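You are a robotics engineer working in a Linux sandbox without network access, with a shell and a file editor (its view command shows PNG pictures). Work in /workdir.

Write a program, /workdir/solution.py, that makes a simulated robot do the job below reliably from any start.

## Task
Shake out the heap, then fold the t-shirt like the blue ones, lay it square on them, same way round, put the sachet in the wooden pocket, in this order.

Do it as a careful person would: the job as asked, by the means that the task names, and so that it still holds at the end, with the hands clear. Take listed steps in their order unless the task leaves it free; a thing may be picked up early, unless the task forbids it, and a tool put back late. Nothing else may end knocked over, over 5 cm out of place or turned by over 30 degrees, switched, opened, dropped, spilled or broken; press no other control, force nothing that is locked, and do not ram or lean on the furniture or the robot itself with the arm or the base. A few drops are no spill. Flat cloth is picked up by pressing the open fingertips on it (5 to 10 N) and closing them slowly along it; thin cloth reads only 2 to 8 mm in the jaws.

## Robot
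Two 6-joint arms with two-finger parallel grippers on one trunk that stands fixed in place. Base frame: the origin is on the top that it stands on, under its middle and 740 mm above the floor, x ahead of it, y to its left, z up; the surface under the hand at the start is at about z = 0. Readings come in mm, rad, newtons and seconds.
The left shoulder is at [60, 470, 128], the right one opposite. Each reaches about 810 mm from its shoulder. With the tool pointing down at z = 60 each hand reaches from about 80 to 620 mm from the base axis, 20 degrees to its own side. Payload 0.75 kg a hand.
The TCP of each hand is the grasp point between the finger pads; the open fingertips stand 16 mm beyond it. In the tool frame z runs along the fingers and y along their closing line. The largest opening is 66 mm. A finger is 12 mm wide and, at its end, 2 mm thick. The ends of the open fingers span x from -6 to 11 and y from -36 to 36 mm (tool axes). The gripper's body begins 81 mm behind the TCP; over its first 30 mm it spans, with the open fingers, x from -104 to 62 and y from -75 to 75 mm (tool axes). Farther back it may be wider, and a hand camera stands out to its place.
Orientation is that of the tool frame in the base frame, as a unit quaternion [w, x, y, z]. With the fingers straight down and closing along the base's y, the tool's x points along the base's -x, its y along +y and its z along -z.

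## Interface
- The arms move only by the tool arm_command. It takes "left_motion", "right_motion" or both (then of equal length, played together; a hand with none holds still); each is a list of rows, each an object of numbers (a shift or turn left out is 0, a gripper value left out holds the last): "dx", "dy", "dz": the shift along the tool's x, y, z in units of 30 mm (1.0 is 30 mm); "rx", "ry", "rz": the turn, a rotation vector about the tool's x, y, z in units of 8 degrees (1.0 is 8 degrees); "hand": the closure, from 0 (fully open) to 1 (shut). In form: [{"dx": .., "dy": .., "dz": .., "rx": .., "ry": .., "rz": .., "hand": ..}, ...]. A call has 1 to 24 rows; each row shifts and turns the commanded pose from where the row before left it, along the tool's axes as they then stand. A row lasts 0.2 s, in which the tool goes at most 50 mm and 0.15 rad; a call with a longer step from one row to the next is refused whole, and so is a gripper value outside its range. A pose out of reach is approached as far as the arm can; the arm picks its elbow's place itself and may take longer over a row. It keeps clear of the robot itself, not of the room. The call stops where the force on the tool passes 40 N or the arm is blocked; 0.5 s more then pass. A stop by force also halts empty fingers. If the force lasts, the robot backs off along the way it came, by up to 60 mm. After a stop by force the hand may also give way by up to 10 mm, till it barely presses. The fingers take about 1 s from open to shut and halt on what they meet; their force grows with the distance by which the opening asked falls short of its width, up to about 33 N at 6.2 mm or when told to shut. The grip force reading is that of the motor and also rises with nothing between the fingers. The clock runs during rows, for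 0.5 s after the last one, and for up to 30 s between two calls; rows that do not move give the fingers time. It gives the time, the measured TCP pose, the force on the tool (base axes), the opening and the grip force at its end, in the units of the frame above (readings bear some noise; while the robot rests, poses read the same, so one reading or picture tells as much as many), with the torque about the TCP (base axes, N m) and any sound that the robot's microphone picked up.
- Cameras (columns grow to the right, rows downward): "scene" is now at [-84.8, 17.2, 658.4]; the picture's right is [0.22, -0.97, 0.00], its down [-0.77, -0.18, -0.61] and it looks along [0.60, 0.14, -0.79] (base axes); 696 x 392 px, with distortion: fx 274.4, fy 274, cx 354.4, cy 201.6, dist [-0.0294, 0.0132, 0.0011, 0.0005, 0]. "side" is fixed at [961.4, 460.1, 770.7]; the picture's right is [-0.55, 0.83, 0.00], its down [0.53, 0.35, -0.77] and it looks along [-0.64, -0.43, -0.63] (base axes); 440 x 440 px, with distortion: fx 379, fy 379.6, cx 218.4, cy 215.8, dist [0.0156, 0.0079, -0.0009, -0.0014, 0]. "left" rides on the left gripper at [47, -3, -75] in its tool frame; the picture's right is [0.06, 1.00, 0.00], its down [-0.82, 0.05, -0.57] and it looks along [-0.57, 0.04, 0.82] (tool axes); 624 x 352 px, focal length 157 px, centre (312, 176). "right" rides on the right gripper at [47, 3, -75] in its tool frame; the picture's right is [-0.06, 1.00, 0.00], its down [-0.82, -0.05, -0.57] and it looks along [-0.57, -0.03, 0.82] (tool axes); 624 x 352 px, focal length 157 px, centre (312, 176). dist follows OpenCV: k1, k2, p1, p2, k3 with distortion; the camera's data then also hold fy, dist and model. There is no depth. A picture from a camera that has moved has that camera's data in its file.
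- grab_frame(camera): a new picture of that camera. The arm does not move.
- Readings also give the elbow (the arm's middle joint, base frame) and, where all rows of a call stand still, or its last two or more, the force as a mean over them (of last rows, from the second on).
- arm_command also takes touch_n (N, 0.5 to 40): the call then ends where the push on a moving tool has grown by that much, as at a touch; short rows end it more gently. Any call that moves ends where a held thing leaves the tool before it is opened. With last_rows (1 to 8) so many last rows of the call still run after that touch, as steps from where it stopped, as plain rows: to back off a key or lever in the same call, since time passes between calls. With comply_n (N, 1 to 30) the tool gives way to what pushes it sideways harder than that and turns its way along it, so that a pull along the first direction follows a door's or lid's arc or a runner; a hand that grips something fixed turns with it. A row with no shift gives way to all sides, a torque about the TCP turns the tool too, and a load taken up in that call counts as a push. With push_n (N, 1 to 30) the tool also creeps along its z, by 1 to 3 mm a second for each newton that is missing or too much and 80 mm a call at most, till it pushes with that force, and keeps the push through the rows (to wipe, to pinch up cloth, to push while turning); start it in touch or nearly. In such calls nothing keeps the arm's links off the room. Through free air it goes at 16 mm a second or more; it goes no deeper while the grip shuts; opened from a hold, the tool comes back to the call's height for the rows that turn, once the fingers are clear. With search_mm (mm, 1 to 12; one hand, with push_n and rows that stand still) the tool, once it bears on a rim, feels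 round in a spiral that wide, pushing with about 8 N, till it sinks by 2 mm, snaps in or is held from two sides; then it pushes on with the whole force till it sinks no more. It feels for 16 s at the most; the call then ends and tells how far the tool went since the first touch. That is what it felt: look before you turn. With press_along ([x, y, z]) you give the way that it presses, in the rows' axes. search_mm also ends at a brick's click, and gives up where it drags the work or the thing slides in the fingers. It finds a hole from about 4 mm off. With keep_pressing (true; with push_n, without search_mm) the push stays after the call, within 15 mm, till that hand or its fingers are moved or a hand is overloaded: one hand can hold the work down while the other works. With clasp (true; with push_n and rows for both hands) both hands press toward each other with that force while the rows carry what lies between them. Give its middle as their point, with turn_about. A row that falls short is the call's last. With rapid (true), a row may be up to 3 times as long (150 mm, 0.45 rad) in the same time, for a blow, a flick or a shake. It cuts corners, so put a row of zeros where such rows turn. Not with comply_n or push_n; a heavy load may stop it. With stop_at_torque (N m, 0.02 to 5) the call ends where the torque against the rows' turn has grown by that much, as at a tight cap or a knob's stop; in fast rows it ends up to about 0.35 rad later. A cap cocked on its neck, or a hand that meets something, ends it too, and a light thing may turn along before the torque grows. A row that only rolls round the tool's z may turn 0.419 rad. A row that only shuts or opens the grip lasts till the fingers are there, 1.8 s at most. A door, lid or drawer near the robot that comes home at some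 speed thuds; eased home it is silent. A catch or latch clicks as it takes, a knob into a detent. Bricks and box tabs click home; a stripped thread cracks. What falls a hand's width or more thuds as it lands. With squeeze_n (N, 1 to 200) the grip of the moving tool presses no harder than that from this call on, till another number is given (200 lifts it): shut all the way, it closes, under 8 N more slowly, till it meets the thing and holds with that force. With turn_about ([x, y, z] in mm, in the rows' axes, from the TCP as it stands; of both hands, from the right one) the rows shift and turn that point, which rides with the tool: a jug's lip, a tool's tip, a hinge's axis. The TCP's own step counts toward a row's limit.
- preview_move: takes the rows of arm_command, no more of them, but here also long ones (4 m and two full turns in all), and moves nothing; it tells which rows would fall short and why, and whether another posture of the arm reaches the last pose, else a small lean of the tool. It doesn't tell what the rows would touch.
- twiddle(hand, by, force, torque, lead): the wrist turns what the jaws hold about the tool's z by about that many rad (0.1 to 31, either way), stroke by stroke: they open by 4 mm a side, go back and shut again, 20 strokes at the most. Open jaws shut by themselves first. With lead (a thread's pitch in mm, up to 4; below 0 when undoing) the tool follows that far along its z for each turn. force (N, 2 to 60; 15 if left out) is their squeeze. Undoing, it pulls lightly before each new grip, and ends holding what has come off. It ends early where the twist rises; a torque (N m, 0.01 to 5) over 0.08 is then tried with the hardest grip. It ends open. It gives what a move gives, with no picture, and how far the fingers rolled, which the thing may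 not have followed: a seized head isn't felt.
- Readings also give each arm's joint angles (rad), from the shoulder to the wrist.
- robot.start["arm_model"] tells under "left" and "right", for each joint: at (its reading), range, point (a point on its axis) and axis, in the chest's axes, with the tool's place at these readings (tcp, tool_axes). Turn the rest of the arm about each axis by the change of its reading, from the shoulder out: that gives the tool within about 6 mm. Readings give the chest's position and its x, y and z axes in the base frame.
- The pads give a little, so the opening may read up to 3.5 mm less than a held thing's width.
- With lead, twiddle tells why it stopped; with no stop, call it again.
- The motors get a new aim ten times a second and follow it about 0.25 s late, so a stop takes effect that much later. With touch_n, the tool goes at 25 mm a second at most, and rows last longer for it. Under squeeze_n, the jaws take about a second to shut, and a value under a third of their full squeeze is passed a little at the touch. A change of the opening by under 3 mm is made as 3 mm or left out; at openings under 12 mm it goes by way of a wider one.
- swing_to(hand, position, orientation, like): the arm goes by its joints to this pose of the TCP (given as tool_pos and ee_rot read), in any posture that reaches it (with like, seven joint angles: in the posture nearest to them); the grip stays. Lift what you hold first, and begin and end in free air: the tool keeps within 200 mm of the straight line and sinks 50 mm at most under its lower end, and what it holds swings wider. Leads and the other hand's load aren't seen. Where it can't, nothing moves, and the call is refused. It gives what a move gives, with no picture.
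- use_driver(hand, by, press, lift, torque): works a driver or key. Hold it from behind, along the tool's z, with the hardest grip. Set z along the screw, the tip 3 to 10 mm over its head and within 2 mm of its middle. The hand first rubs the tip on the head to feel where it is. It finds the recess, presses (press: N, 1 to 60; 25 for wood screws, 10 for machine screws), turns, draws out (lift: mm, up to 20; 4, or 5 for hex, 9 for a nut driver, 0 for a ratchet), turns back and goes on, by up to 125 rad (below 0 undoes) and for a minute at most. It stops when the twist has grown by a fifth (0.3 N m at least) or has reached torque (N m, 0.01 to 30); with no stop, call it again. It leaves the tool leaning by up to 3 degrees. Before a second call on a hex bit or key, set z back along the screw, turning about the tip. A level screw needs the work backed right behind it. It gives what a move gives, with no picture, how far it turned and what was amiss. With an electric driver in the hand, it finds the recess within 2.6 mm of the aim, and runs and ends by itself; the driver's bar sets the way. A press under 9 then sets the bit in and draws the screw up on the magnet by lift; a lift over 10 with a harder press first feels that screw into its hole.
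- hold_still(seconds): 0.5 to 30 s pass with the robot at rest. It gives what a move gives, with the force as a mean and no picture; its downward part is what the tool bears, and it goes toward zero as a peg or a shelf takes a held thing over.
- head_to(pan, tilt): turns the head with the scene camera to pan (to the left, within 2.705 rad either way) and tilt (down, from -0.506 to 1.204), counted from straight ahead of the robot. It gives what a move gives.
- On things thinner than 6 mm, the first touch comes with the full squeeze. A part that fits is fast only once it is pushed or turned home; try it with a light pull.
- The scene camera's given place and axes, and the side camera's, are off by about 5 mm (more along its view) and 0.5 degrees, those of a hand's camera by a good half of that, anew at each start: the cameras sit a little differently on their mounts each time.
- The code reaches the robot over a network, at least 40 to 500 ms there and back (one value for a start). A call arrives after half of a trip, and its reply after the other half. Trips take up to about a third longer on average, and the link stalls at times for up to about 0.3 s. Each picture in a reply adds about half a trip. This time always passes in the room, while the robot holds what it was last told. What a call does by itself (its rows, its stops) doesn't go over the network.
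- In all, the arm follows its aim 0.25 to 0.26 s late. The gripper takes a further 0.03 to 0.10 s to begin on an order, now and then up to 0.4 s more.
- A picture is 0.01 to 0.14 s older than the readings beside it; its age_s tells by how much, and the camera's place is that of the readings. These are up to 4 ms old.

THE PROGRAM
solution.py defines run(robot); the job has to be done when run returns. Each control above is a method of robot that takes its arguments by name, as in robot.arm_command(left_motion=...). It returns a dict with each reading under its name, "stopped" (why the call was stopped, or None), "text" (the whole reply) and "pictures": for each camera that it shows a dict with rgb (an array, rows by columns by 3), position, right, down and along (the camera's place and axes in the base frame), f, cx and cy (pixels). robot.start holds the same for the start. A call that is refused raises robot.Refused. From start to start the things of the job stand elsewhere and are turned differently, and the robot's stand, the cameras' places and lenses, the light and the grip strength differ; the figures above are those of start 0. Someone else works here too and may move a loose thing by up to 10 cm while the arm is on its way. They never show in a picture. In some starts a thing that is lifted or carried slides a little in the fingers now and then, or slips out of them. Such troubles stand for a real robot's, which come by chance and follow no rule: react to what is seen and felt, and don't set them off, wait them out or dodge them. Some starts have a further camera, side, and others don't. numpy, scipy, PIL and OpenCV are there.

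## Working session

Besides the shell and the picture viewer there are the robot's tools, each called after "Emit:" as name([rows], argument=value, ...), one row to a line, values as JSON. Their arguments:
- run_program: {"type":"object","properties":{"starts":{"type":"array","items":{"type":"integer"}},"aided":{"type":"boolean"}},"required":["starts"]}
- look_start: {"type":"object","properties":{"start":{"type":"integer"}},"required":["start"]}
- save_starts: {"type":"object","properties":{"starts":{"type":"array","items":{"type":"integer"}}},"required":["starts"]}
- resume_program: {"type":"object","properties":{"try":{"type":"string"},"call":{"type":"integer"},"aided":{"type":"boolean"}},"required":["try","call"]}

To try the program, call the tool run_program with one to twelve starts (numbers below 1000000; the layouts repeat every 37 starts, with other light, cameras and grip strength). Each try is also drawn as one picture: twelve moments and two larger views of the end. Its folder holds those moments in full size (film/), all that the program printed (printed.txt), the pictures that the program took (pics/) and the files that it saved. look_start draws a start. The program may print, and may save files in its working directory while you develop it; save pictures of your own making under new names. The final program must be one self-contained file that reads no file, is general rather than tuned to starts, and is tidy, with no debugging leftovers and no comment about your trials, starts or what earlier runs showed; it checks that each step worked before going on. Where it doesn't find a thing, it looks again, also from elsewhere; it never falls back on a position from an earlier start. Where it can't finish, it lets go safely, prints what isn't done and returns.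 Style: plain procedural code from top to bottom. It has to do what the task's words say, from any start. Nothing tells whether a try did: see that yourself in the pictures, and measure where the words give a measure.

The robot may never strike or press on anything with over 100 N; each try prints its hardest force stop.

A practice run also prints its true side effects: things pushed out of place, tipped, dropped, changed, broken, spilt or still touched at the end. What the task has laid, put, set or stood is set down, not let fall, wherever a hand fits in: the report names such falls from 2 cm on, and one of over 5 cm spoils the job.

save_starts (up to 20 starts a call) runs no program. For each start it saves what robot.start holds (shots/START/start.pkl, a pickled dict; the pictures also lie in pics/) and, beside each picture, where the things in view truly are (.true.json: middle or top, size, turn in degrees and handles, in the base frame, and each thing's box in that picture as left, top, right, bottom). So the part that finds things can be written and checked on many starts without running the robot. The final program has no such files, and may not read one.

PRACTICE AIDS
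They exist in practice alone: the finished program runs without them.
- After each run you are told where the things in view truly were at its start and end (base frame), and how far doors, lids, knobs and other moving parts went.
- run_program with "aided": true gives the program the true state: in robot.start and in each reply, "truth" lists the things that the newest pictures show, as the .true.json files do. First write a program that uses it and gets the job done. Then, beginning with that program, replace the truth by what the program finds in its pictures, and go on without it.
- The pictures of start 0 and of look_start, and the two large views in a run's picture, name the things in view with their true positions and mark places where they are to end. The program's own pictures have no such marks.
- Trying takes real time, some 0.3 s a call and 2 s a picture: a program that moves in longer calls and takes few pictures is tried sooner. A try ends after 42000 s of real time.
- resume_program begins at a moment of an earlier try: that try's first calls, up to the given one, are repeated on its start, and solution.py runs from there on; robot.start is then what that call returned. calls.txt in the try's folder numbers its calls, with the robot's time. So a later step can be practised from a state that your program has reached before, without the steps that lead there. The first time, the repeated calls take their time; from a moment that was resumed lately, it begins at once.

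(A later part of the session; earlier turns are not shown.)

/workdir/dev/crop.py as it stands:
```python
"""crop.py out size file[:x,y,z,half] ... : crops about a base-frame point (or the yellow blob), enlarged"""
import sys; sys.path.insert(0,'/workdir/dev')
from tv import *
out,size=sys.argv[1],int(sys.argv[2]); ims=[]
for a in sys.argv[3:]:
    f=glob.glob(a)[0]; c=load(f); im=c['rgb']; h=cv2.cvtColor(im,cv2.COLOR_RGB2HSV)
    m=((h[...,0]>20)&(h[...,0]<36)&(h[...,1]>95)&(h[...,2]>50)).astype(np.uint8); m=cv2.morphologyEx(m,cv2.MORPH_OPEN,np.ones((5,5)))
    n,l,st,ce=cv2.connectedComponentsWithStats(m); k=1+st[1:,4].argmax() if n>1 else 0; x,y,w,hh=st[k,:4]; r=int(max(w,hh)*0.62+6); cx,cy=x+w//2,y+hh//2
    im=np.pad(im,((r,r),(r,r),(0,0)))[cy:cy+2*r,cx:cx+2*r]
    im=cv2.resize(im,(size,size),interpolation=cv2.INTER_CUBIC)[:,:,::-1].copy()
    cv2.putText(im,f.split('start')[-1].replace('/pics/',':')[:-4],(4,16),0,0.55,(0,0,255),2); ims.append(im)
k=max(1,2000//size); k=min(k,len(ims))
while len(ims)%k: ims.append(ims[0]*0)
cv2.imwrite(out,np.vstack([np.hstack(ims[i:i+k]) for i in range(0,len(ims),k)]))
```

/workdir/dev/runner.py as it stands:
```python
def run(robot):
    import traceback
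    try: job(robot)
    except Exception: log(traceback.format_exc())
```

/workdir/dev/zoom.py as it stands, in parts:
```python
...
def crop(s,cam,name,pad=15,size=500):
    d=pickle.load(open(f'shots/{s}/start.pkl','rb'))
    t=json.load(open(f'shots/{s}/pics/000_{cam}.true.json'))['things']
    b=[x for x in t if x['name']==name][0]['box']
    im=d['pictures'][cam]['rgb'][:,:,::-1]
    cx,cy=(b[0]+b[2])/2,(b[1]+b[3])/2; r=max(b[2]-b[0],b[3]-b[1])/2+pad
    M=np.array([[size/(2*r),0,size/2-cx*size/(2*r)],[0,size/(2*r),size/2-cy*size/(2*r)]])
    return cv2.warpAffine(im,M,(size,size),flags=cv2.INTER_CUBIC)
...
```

Emit:
run_program(starts=[17,4,6,20,27,21,5,32], aided=true)

```text
start 17: the program ran to its end; ended at 121 s after 69 calls; force stops 0; side effects: none; picture: runs/014_start17/film.png
truly, at the start (base frame, mm): yellow t-shirt middle [327.0, 45.0, 32.0], its own corners (two of the hem, then the upper outer ends) [[402.0, 19.0, 1.0], [332.0, 39.0, 1.0], [318.0, 155.0, 1.0], [348.0, -47.0, 1.0]], the middle of its top edge [258.0, 97.0, 5.0], 21% lying open; sachet middle [435.0, -394.0, 11.0], turned 35.0 degrees; wooden pocket top [259.0, 370.0, 8.0], turned 80.0 degrees; folded blue t-shirt middle [433.0, 337.0, 39.0], turned 81.0 degrees; linen board middle [386.0, 348.0, 13.0], turned 80.0 degrees; folded blue t-shirt middle [433.0, 348.0, 18.0], turned 79.0 degrees
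truly, at the end (base frame, mm): yellow t-shirt middle [295.0, -45.0, 8.0], its own corners (two of the hem, then the upper outer ends) [[511.0, -189.0, 2.0], [477.0, 128.0, 7.0], [161.0, 158.0, 10.0], [192.0, -259.0, 12.0]], the middle of its top edge [231.0, -31.0, 2.0], 75% lying open; sachet middle [435.0, -394.0, 11.0], turned 35.0 degrees; wooden pocket top [259.0, 370.0, 8.0], turned 80.0 degrees; linen board middle [386.0, 348.0, 13.0], turned 80.0 degrees; folded blue t-shirt middle [433.0, 337.0, 39.0], turned 81.0 degrees; folded blue t-shirt middle [433.0, 348.0, 18.0], turned 79.0 degrees

start 4: the program ran to its end; ended at 164 s after 96 calls; force stops 0; side effects: linen board was pushed out of place; picture: runs/014_start4/film.png
truly, at the start (base frame, mm): yellow t-shirt middle [271.0, 15.0, 32.0], its own corners (two of the hem, then the upper outer ends) [[341.0, 52.0, 1.0], [279.0, 15.0, 1.0], [185.0, 84.0, 1.0], [353.0, -32.0, 1.0]], the middle of its top edge [185.0, 1.0, 5.0], 20% lying open; sachet middle [401.0, -437.0, 11.0], turned -6.0 degrees; wooden pocket top [261.0, 345.0, 8.0], turned 86.0 degrees; folded blue t-shirt middle [438.0, 328.0, 39.0], turned 86.0 degrees; linen board middle [390.0, 335.0, 13.0], turned 86.0 degrees; folded blue t-shirt middle [437.0, 337.0, 18.0], turned 85.0 degrees
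truly, at the end (base frame, mm): yellow t-shirt middle [347.0, 166.0, 64.0], its own corners (two of the hem, then the upper outer ends) [[229.0, 195.0, 66.0], [227.0, 227.0, 62.0], [398.0, 208.0, 85.0], [344.0, 211.0, 59.0]], the middle of its top edge [301.0, 177.0, 70.0], 28% lying open; sachet middle [401.0, -437.0, 11.0], turned -6.0 degrees; wooden pocket top [149.0, 227.0, 8.0], turned 86.0 degrees; folded blue t-shirt middle [326.0, 213.0, 39.0], turned 87.0 degrees; folded blue t-shirt middle [325.0, 221.0, 18.0], turned 86.0 degrees; linen board middle [278.0, 219.0, 13.0], turned 86.0 degrees

start 6: the program ran to its end; ended at 176 s after 101 calls; force stops 0; side effects: linen board was pushed out of place; picture: runs/014_start6/film.png
truly, at the start (base frame, mm): yellow t-shirt middle [288.0, 29.0, 32.0], its own corners (two of the hem, then the upper outer ends) [[363.0, 55.0, 1.0], [295.0, 28.0, 1.0], [213.0, 111.0, 1.0], [361.0, -30.0, 1.0]], the middle of its top edge [201.0, 28.0, 5.0], 20% lying open; sachet middle [334.0, -414.0, 11.0], turned -19.0 degrees; wooden pocket top [212.0, 323.0, 8.0], turned 94.0 degrees; folded blue t-shirt middle [389.0, 333.0, 39.0], turned 95.0 degrees; linen board middle [340.0, 332.0, 13.0], turned 94.0 degrees; folded blue t-shirt middle [384.0, 334.0, 18.0], turned 93.0 degrees
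truly, at the end (base frame, mm): yellow t-shirt middle [341.0, 167.0, 61.0], its own corners (two of the hem, then the upper outer ends) [[338.0, 150.0, 51.0], [248.0, 226.0, 55.0], [317.0, 136.0, 53.0], [364.0, 133.0, 74.0]], the middle of its top edge [227.0, 203.0, 55.0], 29% lying open; sachet middle [334.0, -414.0, 11.0], turned -19.0 degrees; wooden pocket top [134.0, 214.0, 8.0], turned 82.0 degrees; folded blue t-shirt middle [309.0, 187.0, 39.0], turned 83.0 degrees; folded blue t-shirt middle [309.0, 198.0, 18.0], turned 81.0 degrees; linen board middle [262.0, 196.0, 13.0], turned 82.0 degrees

start 20: the program ran to its end; ended at 152 s after 96 calls; force stops 0; side effects: linen board was pushed out of place; picture: runs/014_start20/film.png
truly, at the start (base frame, mm): yellow t-shirt middle [466.0, 116.0, 32.0], its own corners (two of the hem, then the upper outer ends) [[540.0, 143.0, 1.0], [473.0, 115.0, 1.0], [391.0, 197.0, 1.0], [540.0, 58.0, 1.0]], the middle of its top edge [379.0, 114.0, 5.0], 20% lying open; sachet middle [488.0, -344.0, 11.0], turned 108.0 degrees; wooden pocket top [342.0, 379.0, 8.0], turned 109.0 degrees; linen board middle [465.0, 420.0, 13.0], turned 109.0 degrees; folded blue t-shirt middle [511.0, 433.0, 39.0], turned 109.0 degrees; folded blue t-shirt middle [507.0, 435.0, 18.0], turned 108.0 degrees
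truly, at the end (base frame, mm): yellow t-shirt middle [309.0, 174.0, 61.0], its own corners (two of the hem, then the upper outer ends) [[207.0, 146.0, 59.0], [223.0, 204.0, 63.0], [326.0, 175.0, 63.0], [286.0, 176.0, 55.0]], the middle of its top edge [204.0, 182.0, 64.0], 28% lying open; sachet middle [488.0, -344.0, 11.0], turned 108.0 degrees; wooden pocket top [124.0, 191.0, 8.0], turned 91.0 degrees; folded blue t-shirt middle [302.0, 193.0, 39.0], turned 92.0 degrees; folded blue t-shirt middle [298.0, 196.0, 18.0], turned 90.0 degrees; linen board middle [253.0, 194.0, 13.0], turned 91.0 degrees

start 27: the program ran to its end; ended at 166 s after 102 calls; force stops 0; side effects: linen board was pushed out of place; picture: runs/014_start27/film.png
truly, at the start (base frame, mm): yellow t-shirt middle [493.0, 126.0, 32.0], its own corners (two of the hem, then the upper outer ends) [[572.0, 134.0, 1.0], [500.0, 122.0, 1.0], [440.0, 222.0, 1.0], [552.0, 51.0, 1.0]], the middle of its top edge [409.0, 144.0, 5.0], 20% lying open; sachet middle [568.0, -315.0, 11.0], turned 67.0 degrees; wooden pocket top [378.0, 421.0, 8.0], turned 104.0 degrees; linen board middle [503.0, 453.0, 13.0], turned 104.0 degrees; folded blue t-shirt middle [550.0, 462.0, 39.0], turned 105.0 degrees; folded blue t-shirt middle [546.0, 461.0, 18.0], turned 104.0 degrees
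truly, at the end (base frame, mm): yellow t-shirt middle [332.0, 215.0, 59.0], its own corners (two of the hem, then the upper outer ends) [[265.0, 80.0, 9.0], [234.0, 329.0, 72.0], [335.0, 197.0, 59.0], [323.0, 233.0, 55.0]], the middle of its top edge [228.0, 214.0, 58.0], 32% lying open; sachet middle [568.0, -315.0, 11.0], turned 67.0 degrees; wooden pocket top [132.0, 218.0, 8.0], turned 88.0 degrees; folded blue t-shirt middle [312.0, 218.0, 39.0], turned 84.0 degrees; folded blue t-shirt middle [310.0, 226.0, 18.0], turned 83.0 degrees; linen board middle [261.0, 213.0, 13.0], turned 88.0 degrees

start 21: the program ran to its end; ended at 171 s after 98 calls; force stops 1, the hardest at 44 N; side effects: linen board was pushed out of place; picture: runs/014_start21/film.png
truly, at the start (base frame, mm): yellow t-shirt middle [336.0, 45.0, 32.0], its own corners (two of the hem, then the upper outer ends) [[415.0, 46.0, 1.0], [342.0, 41.0, 1.0], [290.0, 145.0, 1.0], [387.0, -34.0, 1.0]], the middle of its top edge [253.0, 71.0, 5.0], 21% lying open; sachet middle [361.0, -446.0, 11.0], turned -25.0 degrees; wooden pocket top [212.0, 385.0, 8.0], turned 70.0 degrees; folded blue t-shirt middle [378.0, 323.0, 39.0], turned 71.0 degrees; folded blue t-shirt middle [380.0, 328.0, 18.0], turned 70.0 degrees; linen board middle [333.0, 342.0, 13.0], turned 70.0 degrees
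truly, at the end (base frame, mm): yellow t-shirt middle [326.0, 199.0, 69.0], its own corners (two of the hem, then the upper outer ends) [[205.0, 136.0, 78.0], [228.0, 257.0, 65.0], [319.0, 171.0, 55.0], [355.0, 174.0, 57.0]], the middle of its top edge [276.0, 240.0, 87.0], 27% lying open; sachet middle [361.0, -446.0, 11.0], turned -25.0 degrees; wooden pocket top [127.0, 212.0, 8.0], turned 86.0 degrees; folded blue t-shirt middle [303.0, 197.0, 39.0], turned 87.0 degrees; folded blue t-shirt middle [302.0, 205.0, 18.0], turned 85.0 degrees; linen board middle [256.0, 202.0, 13.0], turned 86.0 degrees

start 5: the program ran to its end; ended at 167 s after 100 calls; force stops 0; side effects: linen board was pushed out of place; picture: runs/014_start5/film.png
truly, at the start (base frame, mm): yellow t-shirt middle [465.0, 34.0, 32.0], its own corners (two of the hem, then the upper outer ends) [[540.0, 60.0, 1.0], [472.0, 33.0, 1.0], [390.0, 116.0, 1.0], [538.0, -25.0, 1.0]], the middle of its top edge [378.0, 33.0, 5.0], 20% lying open; sachet middle [524.0, -381.0, 11.0], turned -3.0 degrees; wooden pocket top [395.0, 301.0, 8.0], turned 102.0 degrees; linen board middle [521.0, 327.0, 13.0], turned 102.0 degrees; folded blue t-shirt middle [569.0, 334.0, 39.0], turned 102.0 degrees; folded blue t-shirt middle [565.0, 333.0, 18.0], turned 101.0 degrees
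truly, at the end (base frame, mm): yellow t-shirt middle [312.0, 195.0, 65.0], its own corners (two of the hem, then the upper outer ends) [[364.0, 305.0, 44.0], [213.0, 216.0, 53.0], [284.0, 181.0, 58.0], [342.0, 131.0, 53.0]], the middle of its top edge [180.0, 183.0, 53.0], 31% lying open; sachet middle [524.0, -381.0, 11.0], turned -3.0 degrees; wooden pocket top [122.0, 188.0, 8.0], turned 92.0 degrees; folded blue t-shirt middle [299.0, 192.0, 39.0], turned 92.0 degrees; folded blue t-shirt middle [295.0, 195.0, 18.0], turned 91.0 degrees; linen board middle [251.0, 193.0, 13.0], turned 92.0 degrees

start 32: the program ran to its end; ended at 158 s after 98 calls; force stops 1, the hardest at 46 N; side effects: linen board was pushed out of place; picture: runs/014_start32/film.png
truly, at the start (base frame, mm): yellow t-shirt middle [434.0, 15.0, 32.0], its own corners (two of the hem, then the upper outer ends) [[513.0, 11.0, 1.0], [440.0, 11.0, 1.0], [396.0, 119.0, 1.0], [480.0, -68.0, 1.0]], the middle of its top edge [353.0, 47.0, 5.0], 21% lying open; sachet middle [429.0, -399.0, 11.0], turned -73.0 degrees; wooden pocket top [287.0, 387.0, 8.0], turned 89.0 degrees; folded blue t-shirt middle [464.0, 381.0, 39.0], turned 89.0 degrees; linen board middle [416.0, 384.0, 13.0], turned 89.0 degrees; folded blue t-shirt middle [463.0, 387.0, 18.0], turned 88.0 degrees
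truly, at the end (base frame, mm): yellow t-shirt middle [375.0, 197.0, 55.0], its own corners (two of the hem, then the upper outer ends) [[260.0, 154.0, 54.0], [258.0, 248.0, 66.0], [336.0, 154.0, 69.0], [536.0, 165.0, 23.0]], the middle of its top edge [322.0, 242.0, 76.0], 34% lying open; sachet middle [429.0, -399.0, 11.0], turned -73.0 degrees; wooden pocket top [156.0, 235.0, 8.0], turned 81.0 degrees; folded blue t-shirt middle [318.0, 199.0, 39.0], turned 71.0 degrees; folded blue t-shirt middle [319.0, 204.0, 18.0], turned 70.0 degrees; linen board middle [284.0, 215.0, 13.0], turned 81.0 degrees
```

```bash
cd /workdir; for s in 17 4 6 20 27 21 5 32; do echo "=== $s"; grep -E "layout|state|MISSED|STOPPED|failed|strip|left on|on pile|==|Error|shoulders|hang|unreach|no reach" runs/014_start$s/log.txt | sed 's/np.float64//g' | cut -c1-250; done
```

```text
=== 17
layout 17 {'cu': 55, 'yaw': 12, 'p6': 6}
state {'frame': [364.82, 59.39, -164.82], 'width': 98.79, 'length': 119.45, 'cover': 0.18, 'area': 29536.0, 'hem': 13.02, 'span': [-116.76, 119.8]}
state {'frame': [483.16, -33.26, -174.72], 'width': 316.16, 'length': 311.57, 'cover': 0.77, 'area': 104052.0, 'hem': 1.78, 'span': [-225.02, 210.89]}
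   MISSED ['right']
   MISSED ['right']
   MISSED ['right']
[failed] t=55.8 stop=None
state {'frame': [488.23, -28.94, -174.52], 'width': 318.65, 'length': 315.15, 'cover': 0.78, 'area': 107940.0, 'hem': 1.93, 'span': [-225.14, 214.95]}
   MISSED ['right']
   MISSED ['right']
   MISSED ['right']
[failed] t=86.1 stop=None
state {'frame': [489.74, -27.53, -174.56], 'width': 319.55, 'length': 317.79, 'cover': 0.79, 'area': 108992.0, 'hem': 1.9, 'span': [-223.14, 216.62]}
   MISSED ['right']
   MISSED ['right']
   MISSED ['right']
[failed] t=116.1 stop=None
state {'frame': [491.48, -26.86, -174.64], 'width': 319.77, 'length': 318.52, 'cover': 0.79, 'area': 109216.0, 'hem': 2.25, 'span': [-223.33, 217.53]}
=== 4
layout 4 {'cu': 30, 'n2': 0, 'y7': 20}
state {'frame': [281.01, 53.05, -112.72], 'width': 107.75, 'length': 127.57, 'cover': 0.2, 'area': 30332.0, 'hem': 11.21, 'span': [-120.32, 118.84]}
state {'frame': [459.49, -56.8, -176.99], 'width': 322.57, 'length': 314.07, 'cover': 0.75, 'area': 104236.0, 'hem': 1.72, 'span': [-244.59, 231.5]}
state {'frame': [129.09, -50.42, 0.16], 'width': 316.11, 'length': 440.94, 'cover': 1.0, 'area': 138200.0, 'hem': 2.05, 'span': [-193.7, 185.63]}
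== corners 47.2
== sleeves 68.1
== slide 104.1
== hem 118.2 [316.37488348 211.35478256  -3.79211368] {'name': 'folded blue t-shirt', 'centre': [326.0, 213.0, 39.0], 'size': [189.0, 229.0, 21.0], 'yaw': 87.0, 'tilt': 0, 'foot_top_z': [29.0, 50.0]}
strip [(20, 93, 83), (80, 96, 93), (140, 97, 101), (200, 98, 103), (260, 96, 99), (320, 95, 95), (380, 89, 88)] ext [ -15. -103.] [432.  98.]
   shoulders {'left': (417.4808029376807), 'right': (410.88758809589854)} across {'left': (75.96933790774743), 'right': (65.67524261386181)} land 381.1841955167896 top 431.8812283651073
   left on the table {'left': 0.0, 'right': 0.0}
== lay 139.1
   hang 184.89006600852662 collar 50.69703284831769 v {'left': (77.96933790774743), 'right': (-67.67524261386183)}
   on pile {'collar': (-79.3), 'far': (187.3), 'near_v': (34.9), 'far_v': (-7.7), 'width': (115.8)}
   on pile {'collar': (-75.3), 'far': (173.3), 'near_v': (50.5), 'far_v': (-15.5), 'width': (80.6)}
   on pile {'collar': (-130.3), 'far': (157.0), 'near_v': (-47.2), 'far_v': (-31.4), 'width': (213.3)}
=== 6
layout 6 {'cu': 80, 'p6': 0, 'n2': 0, 'p7': 0}
state {'frame': [295.33, 45.61, -133.48], 'width': 76.25, 'length': 89.85, 'cover': 0.13, 'area': 30812.0, 'hem': 18.6, 'span': [-118.07, 125.75]}
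state {'frame': [499.45, -62.38, 180.13], 'width': 325.13, 'length': 323.43, 'cover': 0.79, 'area': 111824.0, 'hem': 1.64, 'span': [-238.84, 230.95]}
state {'frame': [102.95, -39.51, -4.35], 'width': 308.45, 'length': 444.53, 'cover': 1.0, 'area': 144112.0, 'hem': 2.3, 'span': [-176.44, 244.58]}
== corners 50.4
== sleeves 72.7
== slide 102.7
== hem 117.0 [311.63639013 190.99446394  -8.14495979] {'name': 'folded blue t-shirt', 'centre': [310.0, 187.0, 39.0], 'size': [189.0, 229.0, 21.0], 'yaw': 83.0, 'tilt': 0, 'foot_top_z': [29.0, 50.0]}
strip [(20, 91, 87), (80, 90, 88), (140, 90, 99), (200, 93, 98), (260, 93, 94), (320, 92, 92), (380, 94, 87)] ext [ -11. -101.] [436.  96.]
   MISSED ['right']
   shoulders {'left': (422.05701850222067), 'right': (404.07097495242476)} across {'left': (73.67295028959315), 'right': (69.37692644821952)} land 380.0639967273227 top 435.91757242254715
   left on the table {'left': 0.0, 'right': 0.0}
== lay 147.9
   hang 182.6538302748824 collar 55.853575695224436 v {'left': (75.67295028959316), 'right': (-71.37692644821952)}
   on pile {'collar': (-67.2), 'far': (127.4), 'near_v': (30.3), 'far_v': (21.4), 'width': (169.6)}
   on pile {'collar': (-70.3), 'far': (123.8), 'near_v': (-43.0), 'far_v': (74.3), 'width': (171.4)}
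   on pile {'collar': (-99.1), 'far': (123.0), 'near_v': (-11.5), 'far_v': (-29.2), 'width': (205.9)}
=== 20
layout 20 {'cu': 55, 'p6': 14, 'sw1': 20, 'y7': 20, 'p7': 22}
state {'frame': [483.37, 163.78, -115.74], 'width': 99.82, 'length': 131.66, 'cover': 0.19, 'area': 30204.0, 'hem': 11.45, 'span': [-117.07, 116.15]}
state {'frame': [474.15, -43.1, -176.4], 'width': 318.2, 'length': 327.68, 'cover': 0.78, 'area': 106936.0, 'hem': 1.88, 'span': [-219.62, 219.38]}
state {'frame': [121.16, -44.23, 2.85], 'width': 312.87, 'length': 432.84, 'cover': 1.0, 'area': 139860.0, 'hem': 2.06, 'span': [-201.47, 230.43]}
== corners 48.0
== sleeves 68.9
== slide 93.2
== hem 108.3 [297.53034538 197.1568885    1.25052246] {'name': 'folded blue t-shirt', 'centre': [302.0, 193.0, 39.0], 'size': [189.0, 229.0, 21.0], 'yaw': 92.0, 'tilt': 0, 'foot_top_z': [29.0, 50.0]}
strip [(20, 93, 89), (80, 91, 91), (140, 93, 97), (200, 95, 97), (260, 93, 92), (320, 95, 89), (380, 96, 95)] ext [-13. -98.] [426.  96.]
   shoulders {'left': (408.73623515698796), 'right': (412.2229536898627)} across {'left': (76.07639150186499), 'right': (71.98714240934646)} land 377.47959442342534 top 426.01058530992844
   left on the table {'left': 0.0, 'right': 0.0}
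== lay 128.6
   hang 182.12787356972333 collar 48.530990886503105 v {'left': (78.07639150186498), 'right': (-73.98714240934648)}
   on pile {'collar': (-79.8), 'far': (110.4), 'near_v': (54.5), 'far_v': (4.6), 'width': (136.3)}
   on pile {'collar': (-83.5), 'far': (109.4), 'near_v': (22.5), 'far_v': (-17.7), 'width': (148.1)}
   on pile {'collar': (-112.1), 'far': (107.4), 'near_v': (-15.9), 'far_v': (-12.9), 'width': (203.6)}
=== 27
layout 27 {'cu': 30, 'yaw': 35, 'sw1': 20, 'p7': 0, 'y7': 20}
state {'frame': [531.67, 180.25, -118.85], 'width': 114.55, 'length': 150.41, 'cover': 0.23, 'area': 31880.0, 'hem': 9.24, 'span': [-116.41, 113.23]}
state {'frame': [466.54, -41.8, -176.25], 'width': 317.43, 'length': 311.98, 'cover': 0.75, 'area': 105004.0, 'hem': 2.02, 'span': [-242.42, 232.95]}
state {'frame': [130.44, -47.69, 3.22], 'width': 313.52, 'length': 427.04, 'cover': 1.0, 'area': 147176.0, 'hem': 1.86, 'span': [-235.9, 242.48]}
== corners 50.9
   MISSED ['right']
   STOPPED stopped in row 4 (right hand): the held thing left the tool; the commanded pose is now the measured one []
[failed] t=67.3 stop=stopped in row 4 (right hand): the held thing left the tool; the commanded pose is now the measured one
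== sleeves 71.1
== slide 95.8
== hem 113.9 [309.75796638 209.13151365  -1.46137973] {'name': 'folded blue t-shirt', 'centre': [309.0, 209.0, 39.0], 'size': [189.0, 229.0, 21.0], 'yaw': 89.0, 'tilt': 0, 'foot_top_z': [29.0, 50.0]}
strip [(20, 123, 132), (80, 117, 117), (140, 103, 100), (200, 89, 98), (260, 93, 94), (320, 96, 95), (380, 102, 93)] ext [  -6. -134.] [425. 126.]
   shoulders {'left': (410.79752721033066), 'right': (407.59463462724943)} across {'left': (82.0), 'right': (82.0)} land 376.19608091879 top 424.75349247741156
   left on the table {'left': 0.0, 'right': 0.0}
== lay 140.9
   hang 176.02415630847435 collar 48.55741155862154 v {'left': (84.00000000000001), 'right': (-83.99999999999999)}
   on pile {'collar': (-62.8), 'far': (111.3), 'near_v': (5.1), 'far_v': (25.4), 'width': (195.6)}
   on pile {'collar': (-59.1), 'far': (117.7), 'near_v': (2.3), 'far_v': (13.8), 'width': (193.2)}
   on pile {'collar': (-98.8), 'far': (120.0), 'near_v': (3.5), 'far_v': (12.6), 'width': (225.7)}
=== 21
layout 21 {'cu': 80, 'tense': 5}
state {'frame': [371.27, 79.15, -142.89], 'width': 101.46, 'length': 117.67, 'cover': 0.18, 'area': 28616.0, 'hem': 12.28, 'span': [-118.99, 117.78]}
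state {'frame': [477.44, -31.43, -175.69], 'width': 320.01, 'length': 310.34, 'cover': 0.75, 'area': 104172.0, 'hem': 1.79, 'span': [-244.91, 230.65]}
state {'frame': [128.85, -41.89, 0.33], 'width': 314.43, 'length': 435.34, 'cover': 1.0, 'area': 145664.0, 'hem': 2.23, 'span': [-229.96, 226.98]}
== corners 50.6
== sleeves 73.9
== slide 105.6
== hem 120.7 [305.8889996  207.41611117  -3.50362128] {'name': 'folded blue t-shirt', 'centre': [303.0, 197.0, 39.0], 'size': [189.0, 229.0, 21.0], 'yaw': 87.0, 'tilt': 0, 'foot_top_z': [29.0, 50.0]}
strip [(20, 83, 81), (80, 84, 83), (140, 83, 86), (200, 89, 89), (260, 92, 90), (320, 94, 96), (380, 97, 99)] ext [-13. -99.] [426.  98.]
   STOPPED stopped in row 3 (right hand): the force on the tool passed its limit at 44 N (the readings are from after the stop); the commanded pose is now the measured one []
   shoulders {'left': (419.1455512499275), 'right': (405.40914048855626)} across {'left': (64.99152306246206), 'right': (63.61545856563028)} land 379.2773458692419 top 426.2950801038042
   left on the table {'left': 0.0, 'right': 0.11195164173841476}
== lay 144.1
   hang 184.26589928359286 collar 47.01773423456228 v {'left': (66.99152306246206), 'right': (-65.61545856563026)}
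   on pile {'collar': (-84.0), 'far': (139.7), 'near_v': (80.0), 'far_v': (29.0), 'width': (88.8)}
   on pile {'collar': (-89.5), 'far': (146.5), 'near_v': (42.8), 'far_v': (5.3), 'width': (91.0)}
   on pile {'collar': (-115.9), 'far': (135.1), 'near_v': (-6.4), 'far_v': (1.8), 'width': (203.3)}
=== 5
layout 5 {'cu': 55, 'n2': 0, 'sw1': 20, 'b6': 40, 'p7': 22}
state {'frame': [485.84, 78.42, -117.65], 'width': 100.57, 'length': 129.1, 'cover': 0.2, 'area': 31544.0, 'hem': 11.71, 'span': [-120.47, 123.45]}
state {'frame': [464.65, -46.98, -176.9], 'width': 320.37, 'length': 319.37, 'cover': 0.78, 'area': 107712.0, 'hem': 1.89, 'span': [-249.09, 242.28]}
state {'frame': [125.52, -42.24, 0.76], 'width': 316.93, 'length': 437.2, 'cover': 1.0, 'area': 144900.0, 'hem': 1.12, 'span': [-244.06, 203.91]}
== corners 49.4
== sleeves 70.9
== slide 100.3
== hem 118.4 [294.54544282 201.23602017   1.55373581] {'name': 'folded blue t-shirt', 'centre': [299.0, 192.0, 39.0], 'size': [189.0, 229.0, 21.0], 'yaw': 93.0, 'tilt': 0, 'foot_top_z': [29.0, 50.0]}
strip [(20, 83, 91), (80, 88, 90), (140, 93, 91), (200, 96, 92), (260, 97, 94), (320, 95, 99), (380, 96, 102)] ext [  -8. -104.] [431. 102.]
   shoulders {'left': (421.2237037411423), 'right': (409.41003041525414)} across {'left': (66.07672205877535), 'right': (74.05469221447383)} land 375.31686707819824 top 431.1926388714499
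   left on the table {'left': 0.0, 'right': 0.0}
== lay 141.2
   hang 179.00759176856008 collar 55.87577179325166 v {'left': (68.07672205877535), 'right': (-76.05469221447383)}
   on pile {'collar': (-68.9), 'far': (112.6), 'near_v': (9.3), 'far_v': (23.7), 'width': (175.5)}
   on pile {'collar': (-70.0), 'far': (133.5), 'near_v': (14.0), 'far_v': (5.4), 'width': (182.4)}
   on pile {'collar': (-129.9), 'far': (118.8), 'near_v': (-14.4), 'far_v': (-1.1), 'width': (217.1)}
=== 32
layout 32 {'cu': 55, 'tense': 5, 'n2': 0, 'y7': 20, 'b6': 27}
state {'frame': [477.32, 54.34, -131.28], 'width': 111.16, 'length': 148.42, 'cover': 0.22, 'area': 30996.0, 'hem': 9.11, 'span': [-115.15, 110.09]}
state {'frame': [474.0, -42.01, -175.26], 'width': 318.37, 'length': 311.53, 'cover': 0.74, 'area': 103848.0, 'hem': 1.84, 'span': [-239.9, 233.45]}
state {'frame': [132.94, -56.7, 0.24], 'width': 308.41, 'length': 431.23, 'cover': 1.0, 'area': 140040.0, 'hem': 1.72, 'span': [-194.38, 233.23]}
== corners 46.1
== sleeves 66.0
== slide 98.3
== hem 113.2 [332.61785891 199.60103799  -8.64986823] {'name': 'folded blue t-shirt', 'centre': [331.0, 205.0, 39.0], 'size': [189.0, 229.0, 21.0], 'yaw': 82.0, 'tilt': 0, 'foot_top_z': [29.0, 50.0]}
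strip [(20, 97, 79), (80, 93, 90), (140, 94, 96), (200, 93, 97), (260, 92, 94), (320, 93, 92), (380, 96, 85)] ext [-16. -97.] [424.  98.]
   STOPPED stopped in row 2 (right hand): the force on the tool passed its limit at 46 N (the readings are from after the stop); the commanded pose is now the measured one []
   shoulders {'left': (406.93473617453344), 'right': (401.98845815882794)} across {'left': (78.45614753295838), 'right': (61.084892101879646)} land 377.4615971666807 top 423.5763355155787
   left on the table {'left': 0.0, 'right': 0.0}
== lay 133.9
   hang 183.49767869464836 collar 46.114738348898015 v {'left': (80.45614753295838), 'right': (-63.08489210187965)}
   on pile {'collar': (-80.5), 'far': (166.2), 'near_v': (102.9), 'far_v': (18.8), 'width': (130.1)}
   on pile {'collar': (-78.9), 'far': (170.9), 'near_v': (41.5), 'far_v': (10.8), 'width': (183.5)}
   on pile {'collar': (-108.8), 'far': (151.7), 'near_v': (-41.5), 'far_v': (-3.9), 'width': (216.8)}
```

```bash
cd /workdir; python3 dev/tv.py -s 220 -c scene -k 1:12 -b 60,640,-320,360 runs/014* && echo ok
```

```text
ok
```

View /workdir/view/m.png

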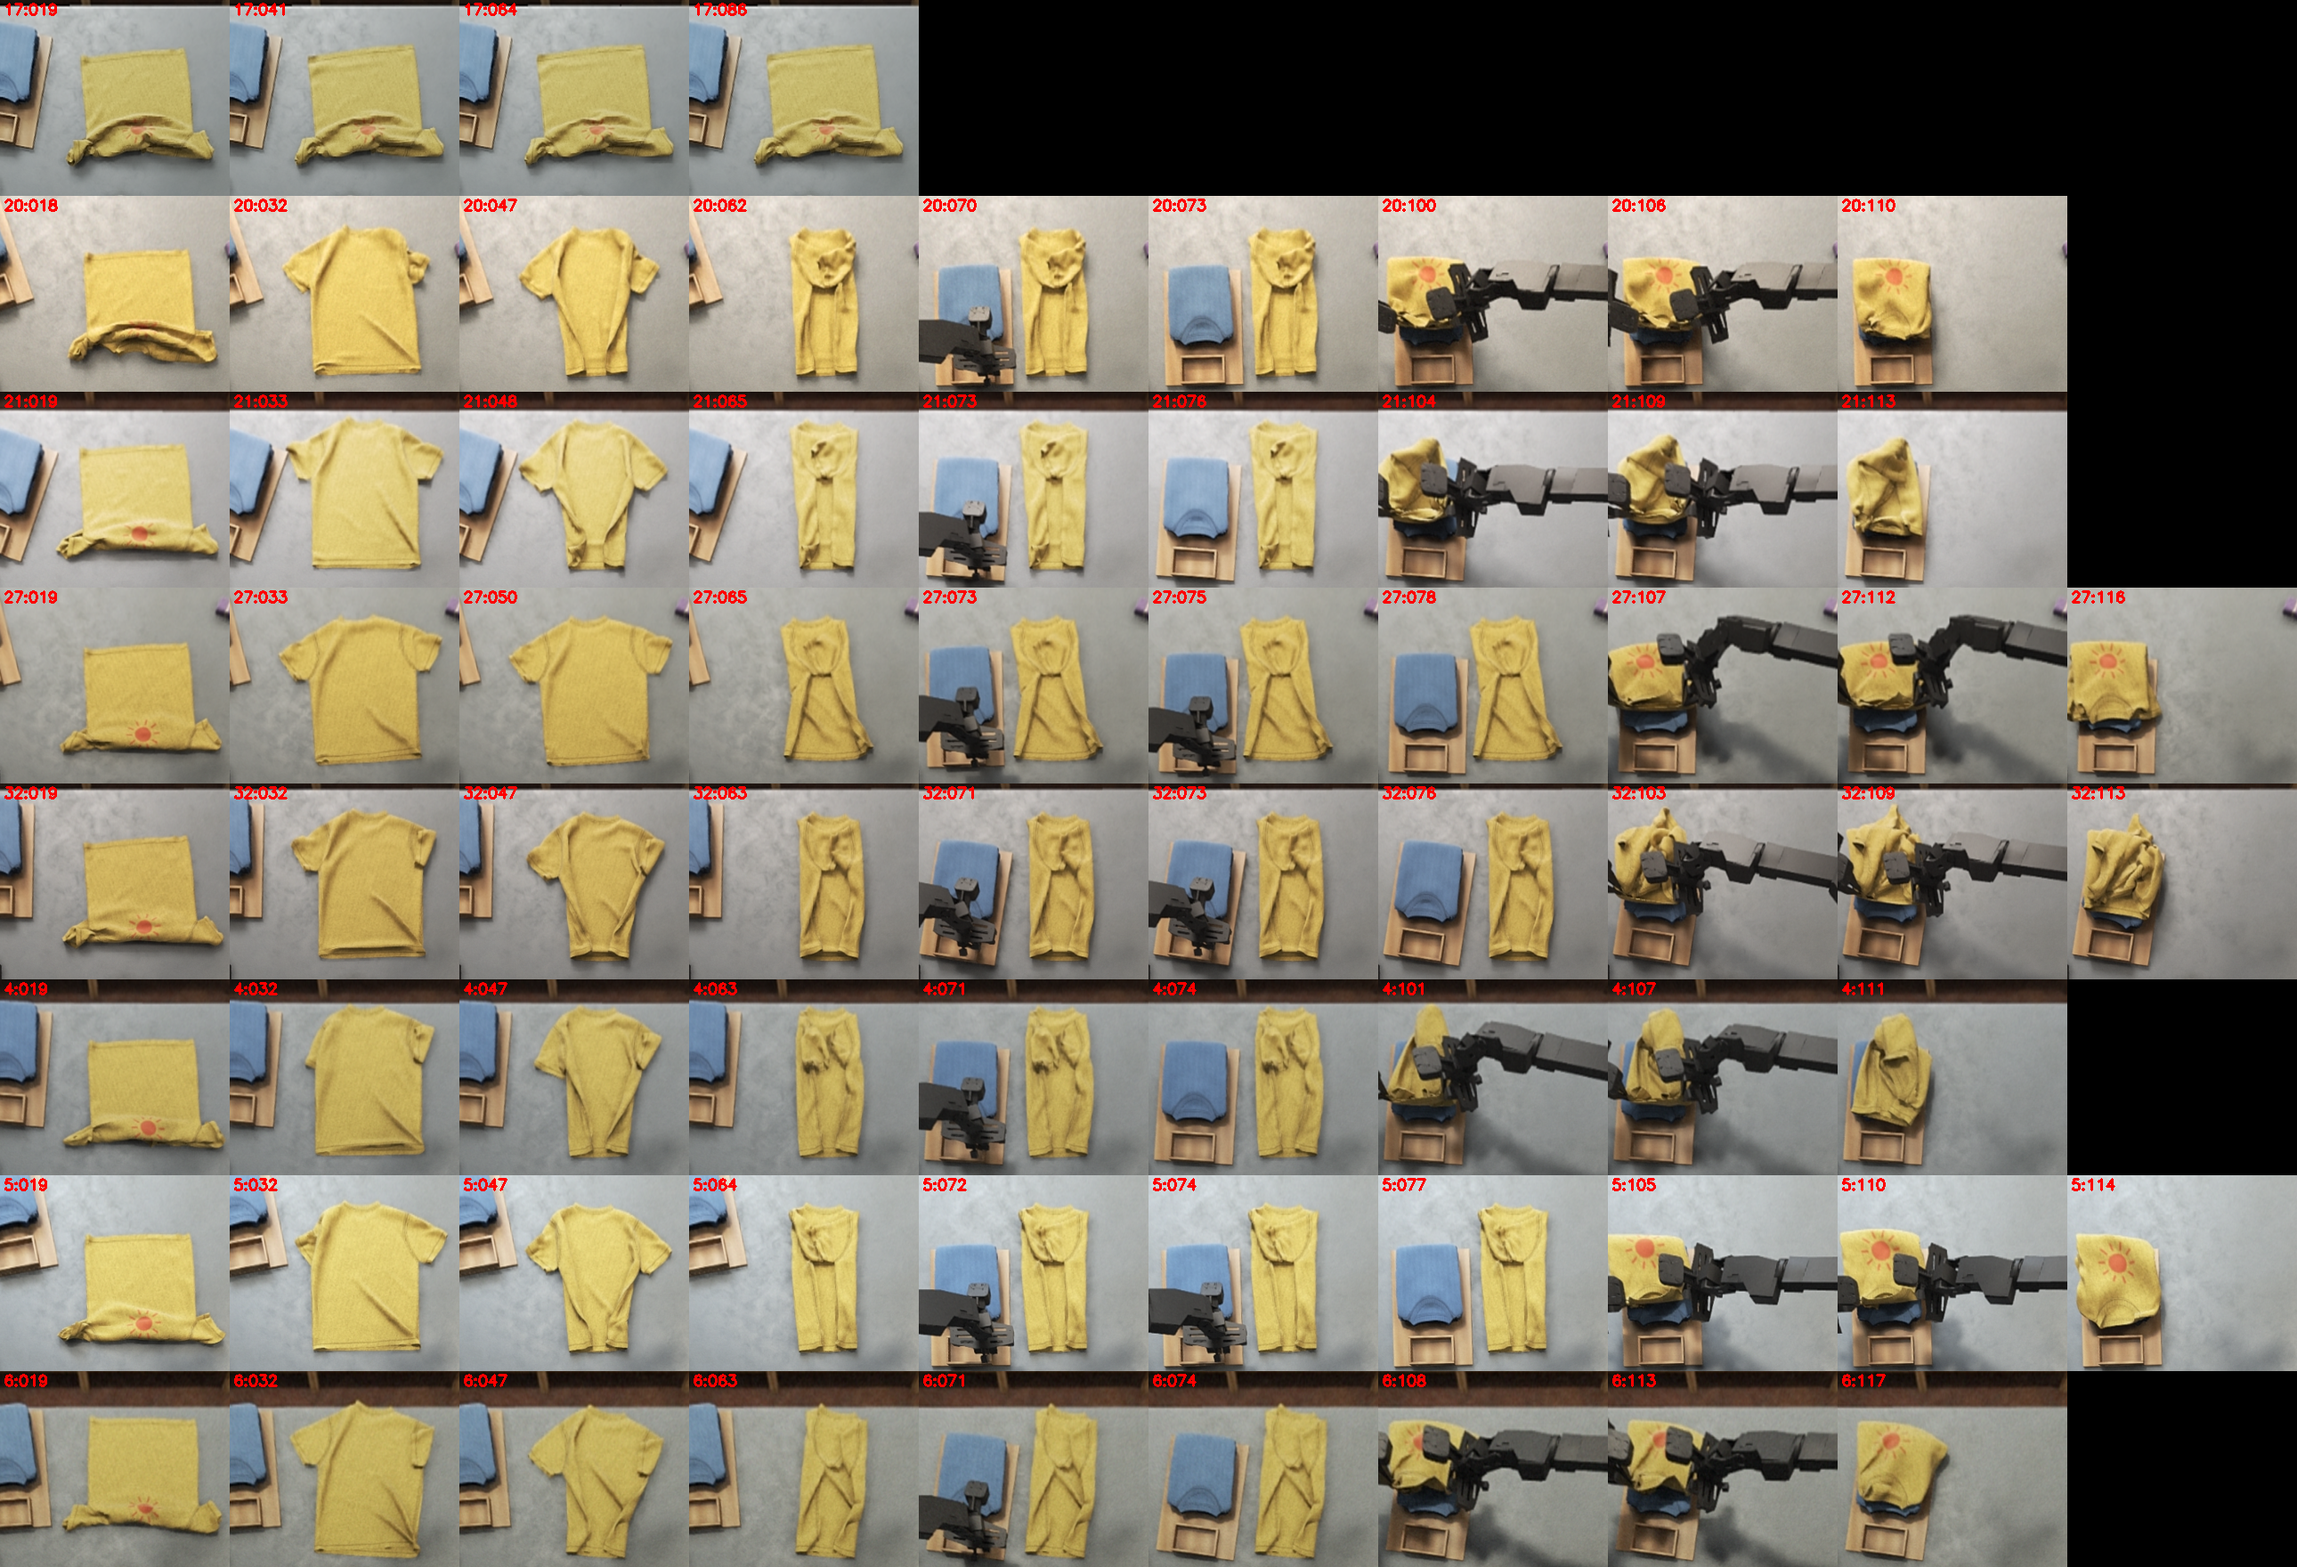

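```bash
cd /workdir; python3 - <<'E'
import glob,subprocess
fs=[]
for s in (20,5,6,27,4,21,32):
    f=sorted(glob.glob(f'runs/014_start{s}/pics/*_side.png'))
    f=f[2:6]+[f[-1]]
    fs+=f
subprocess.run(['python3','dev/crop.py','view/m.png','400']+fs)
E
```

```text
(no output)
```

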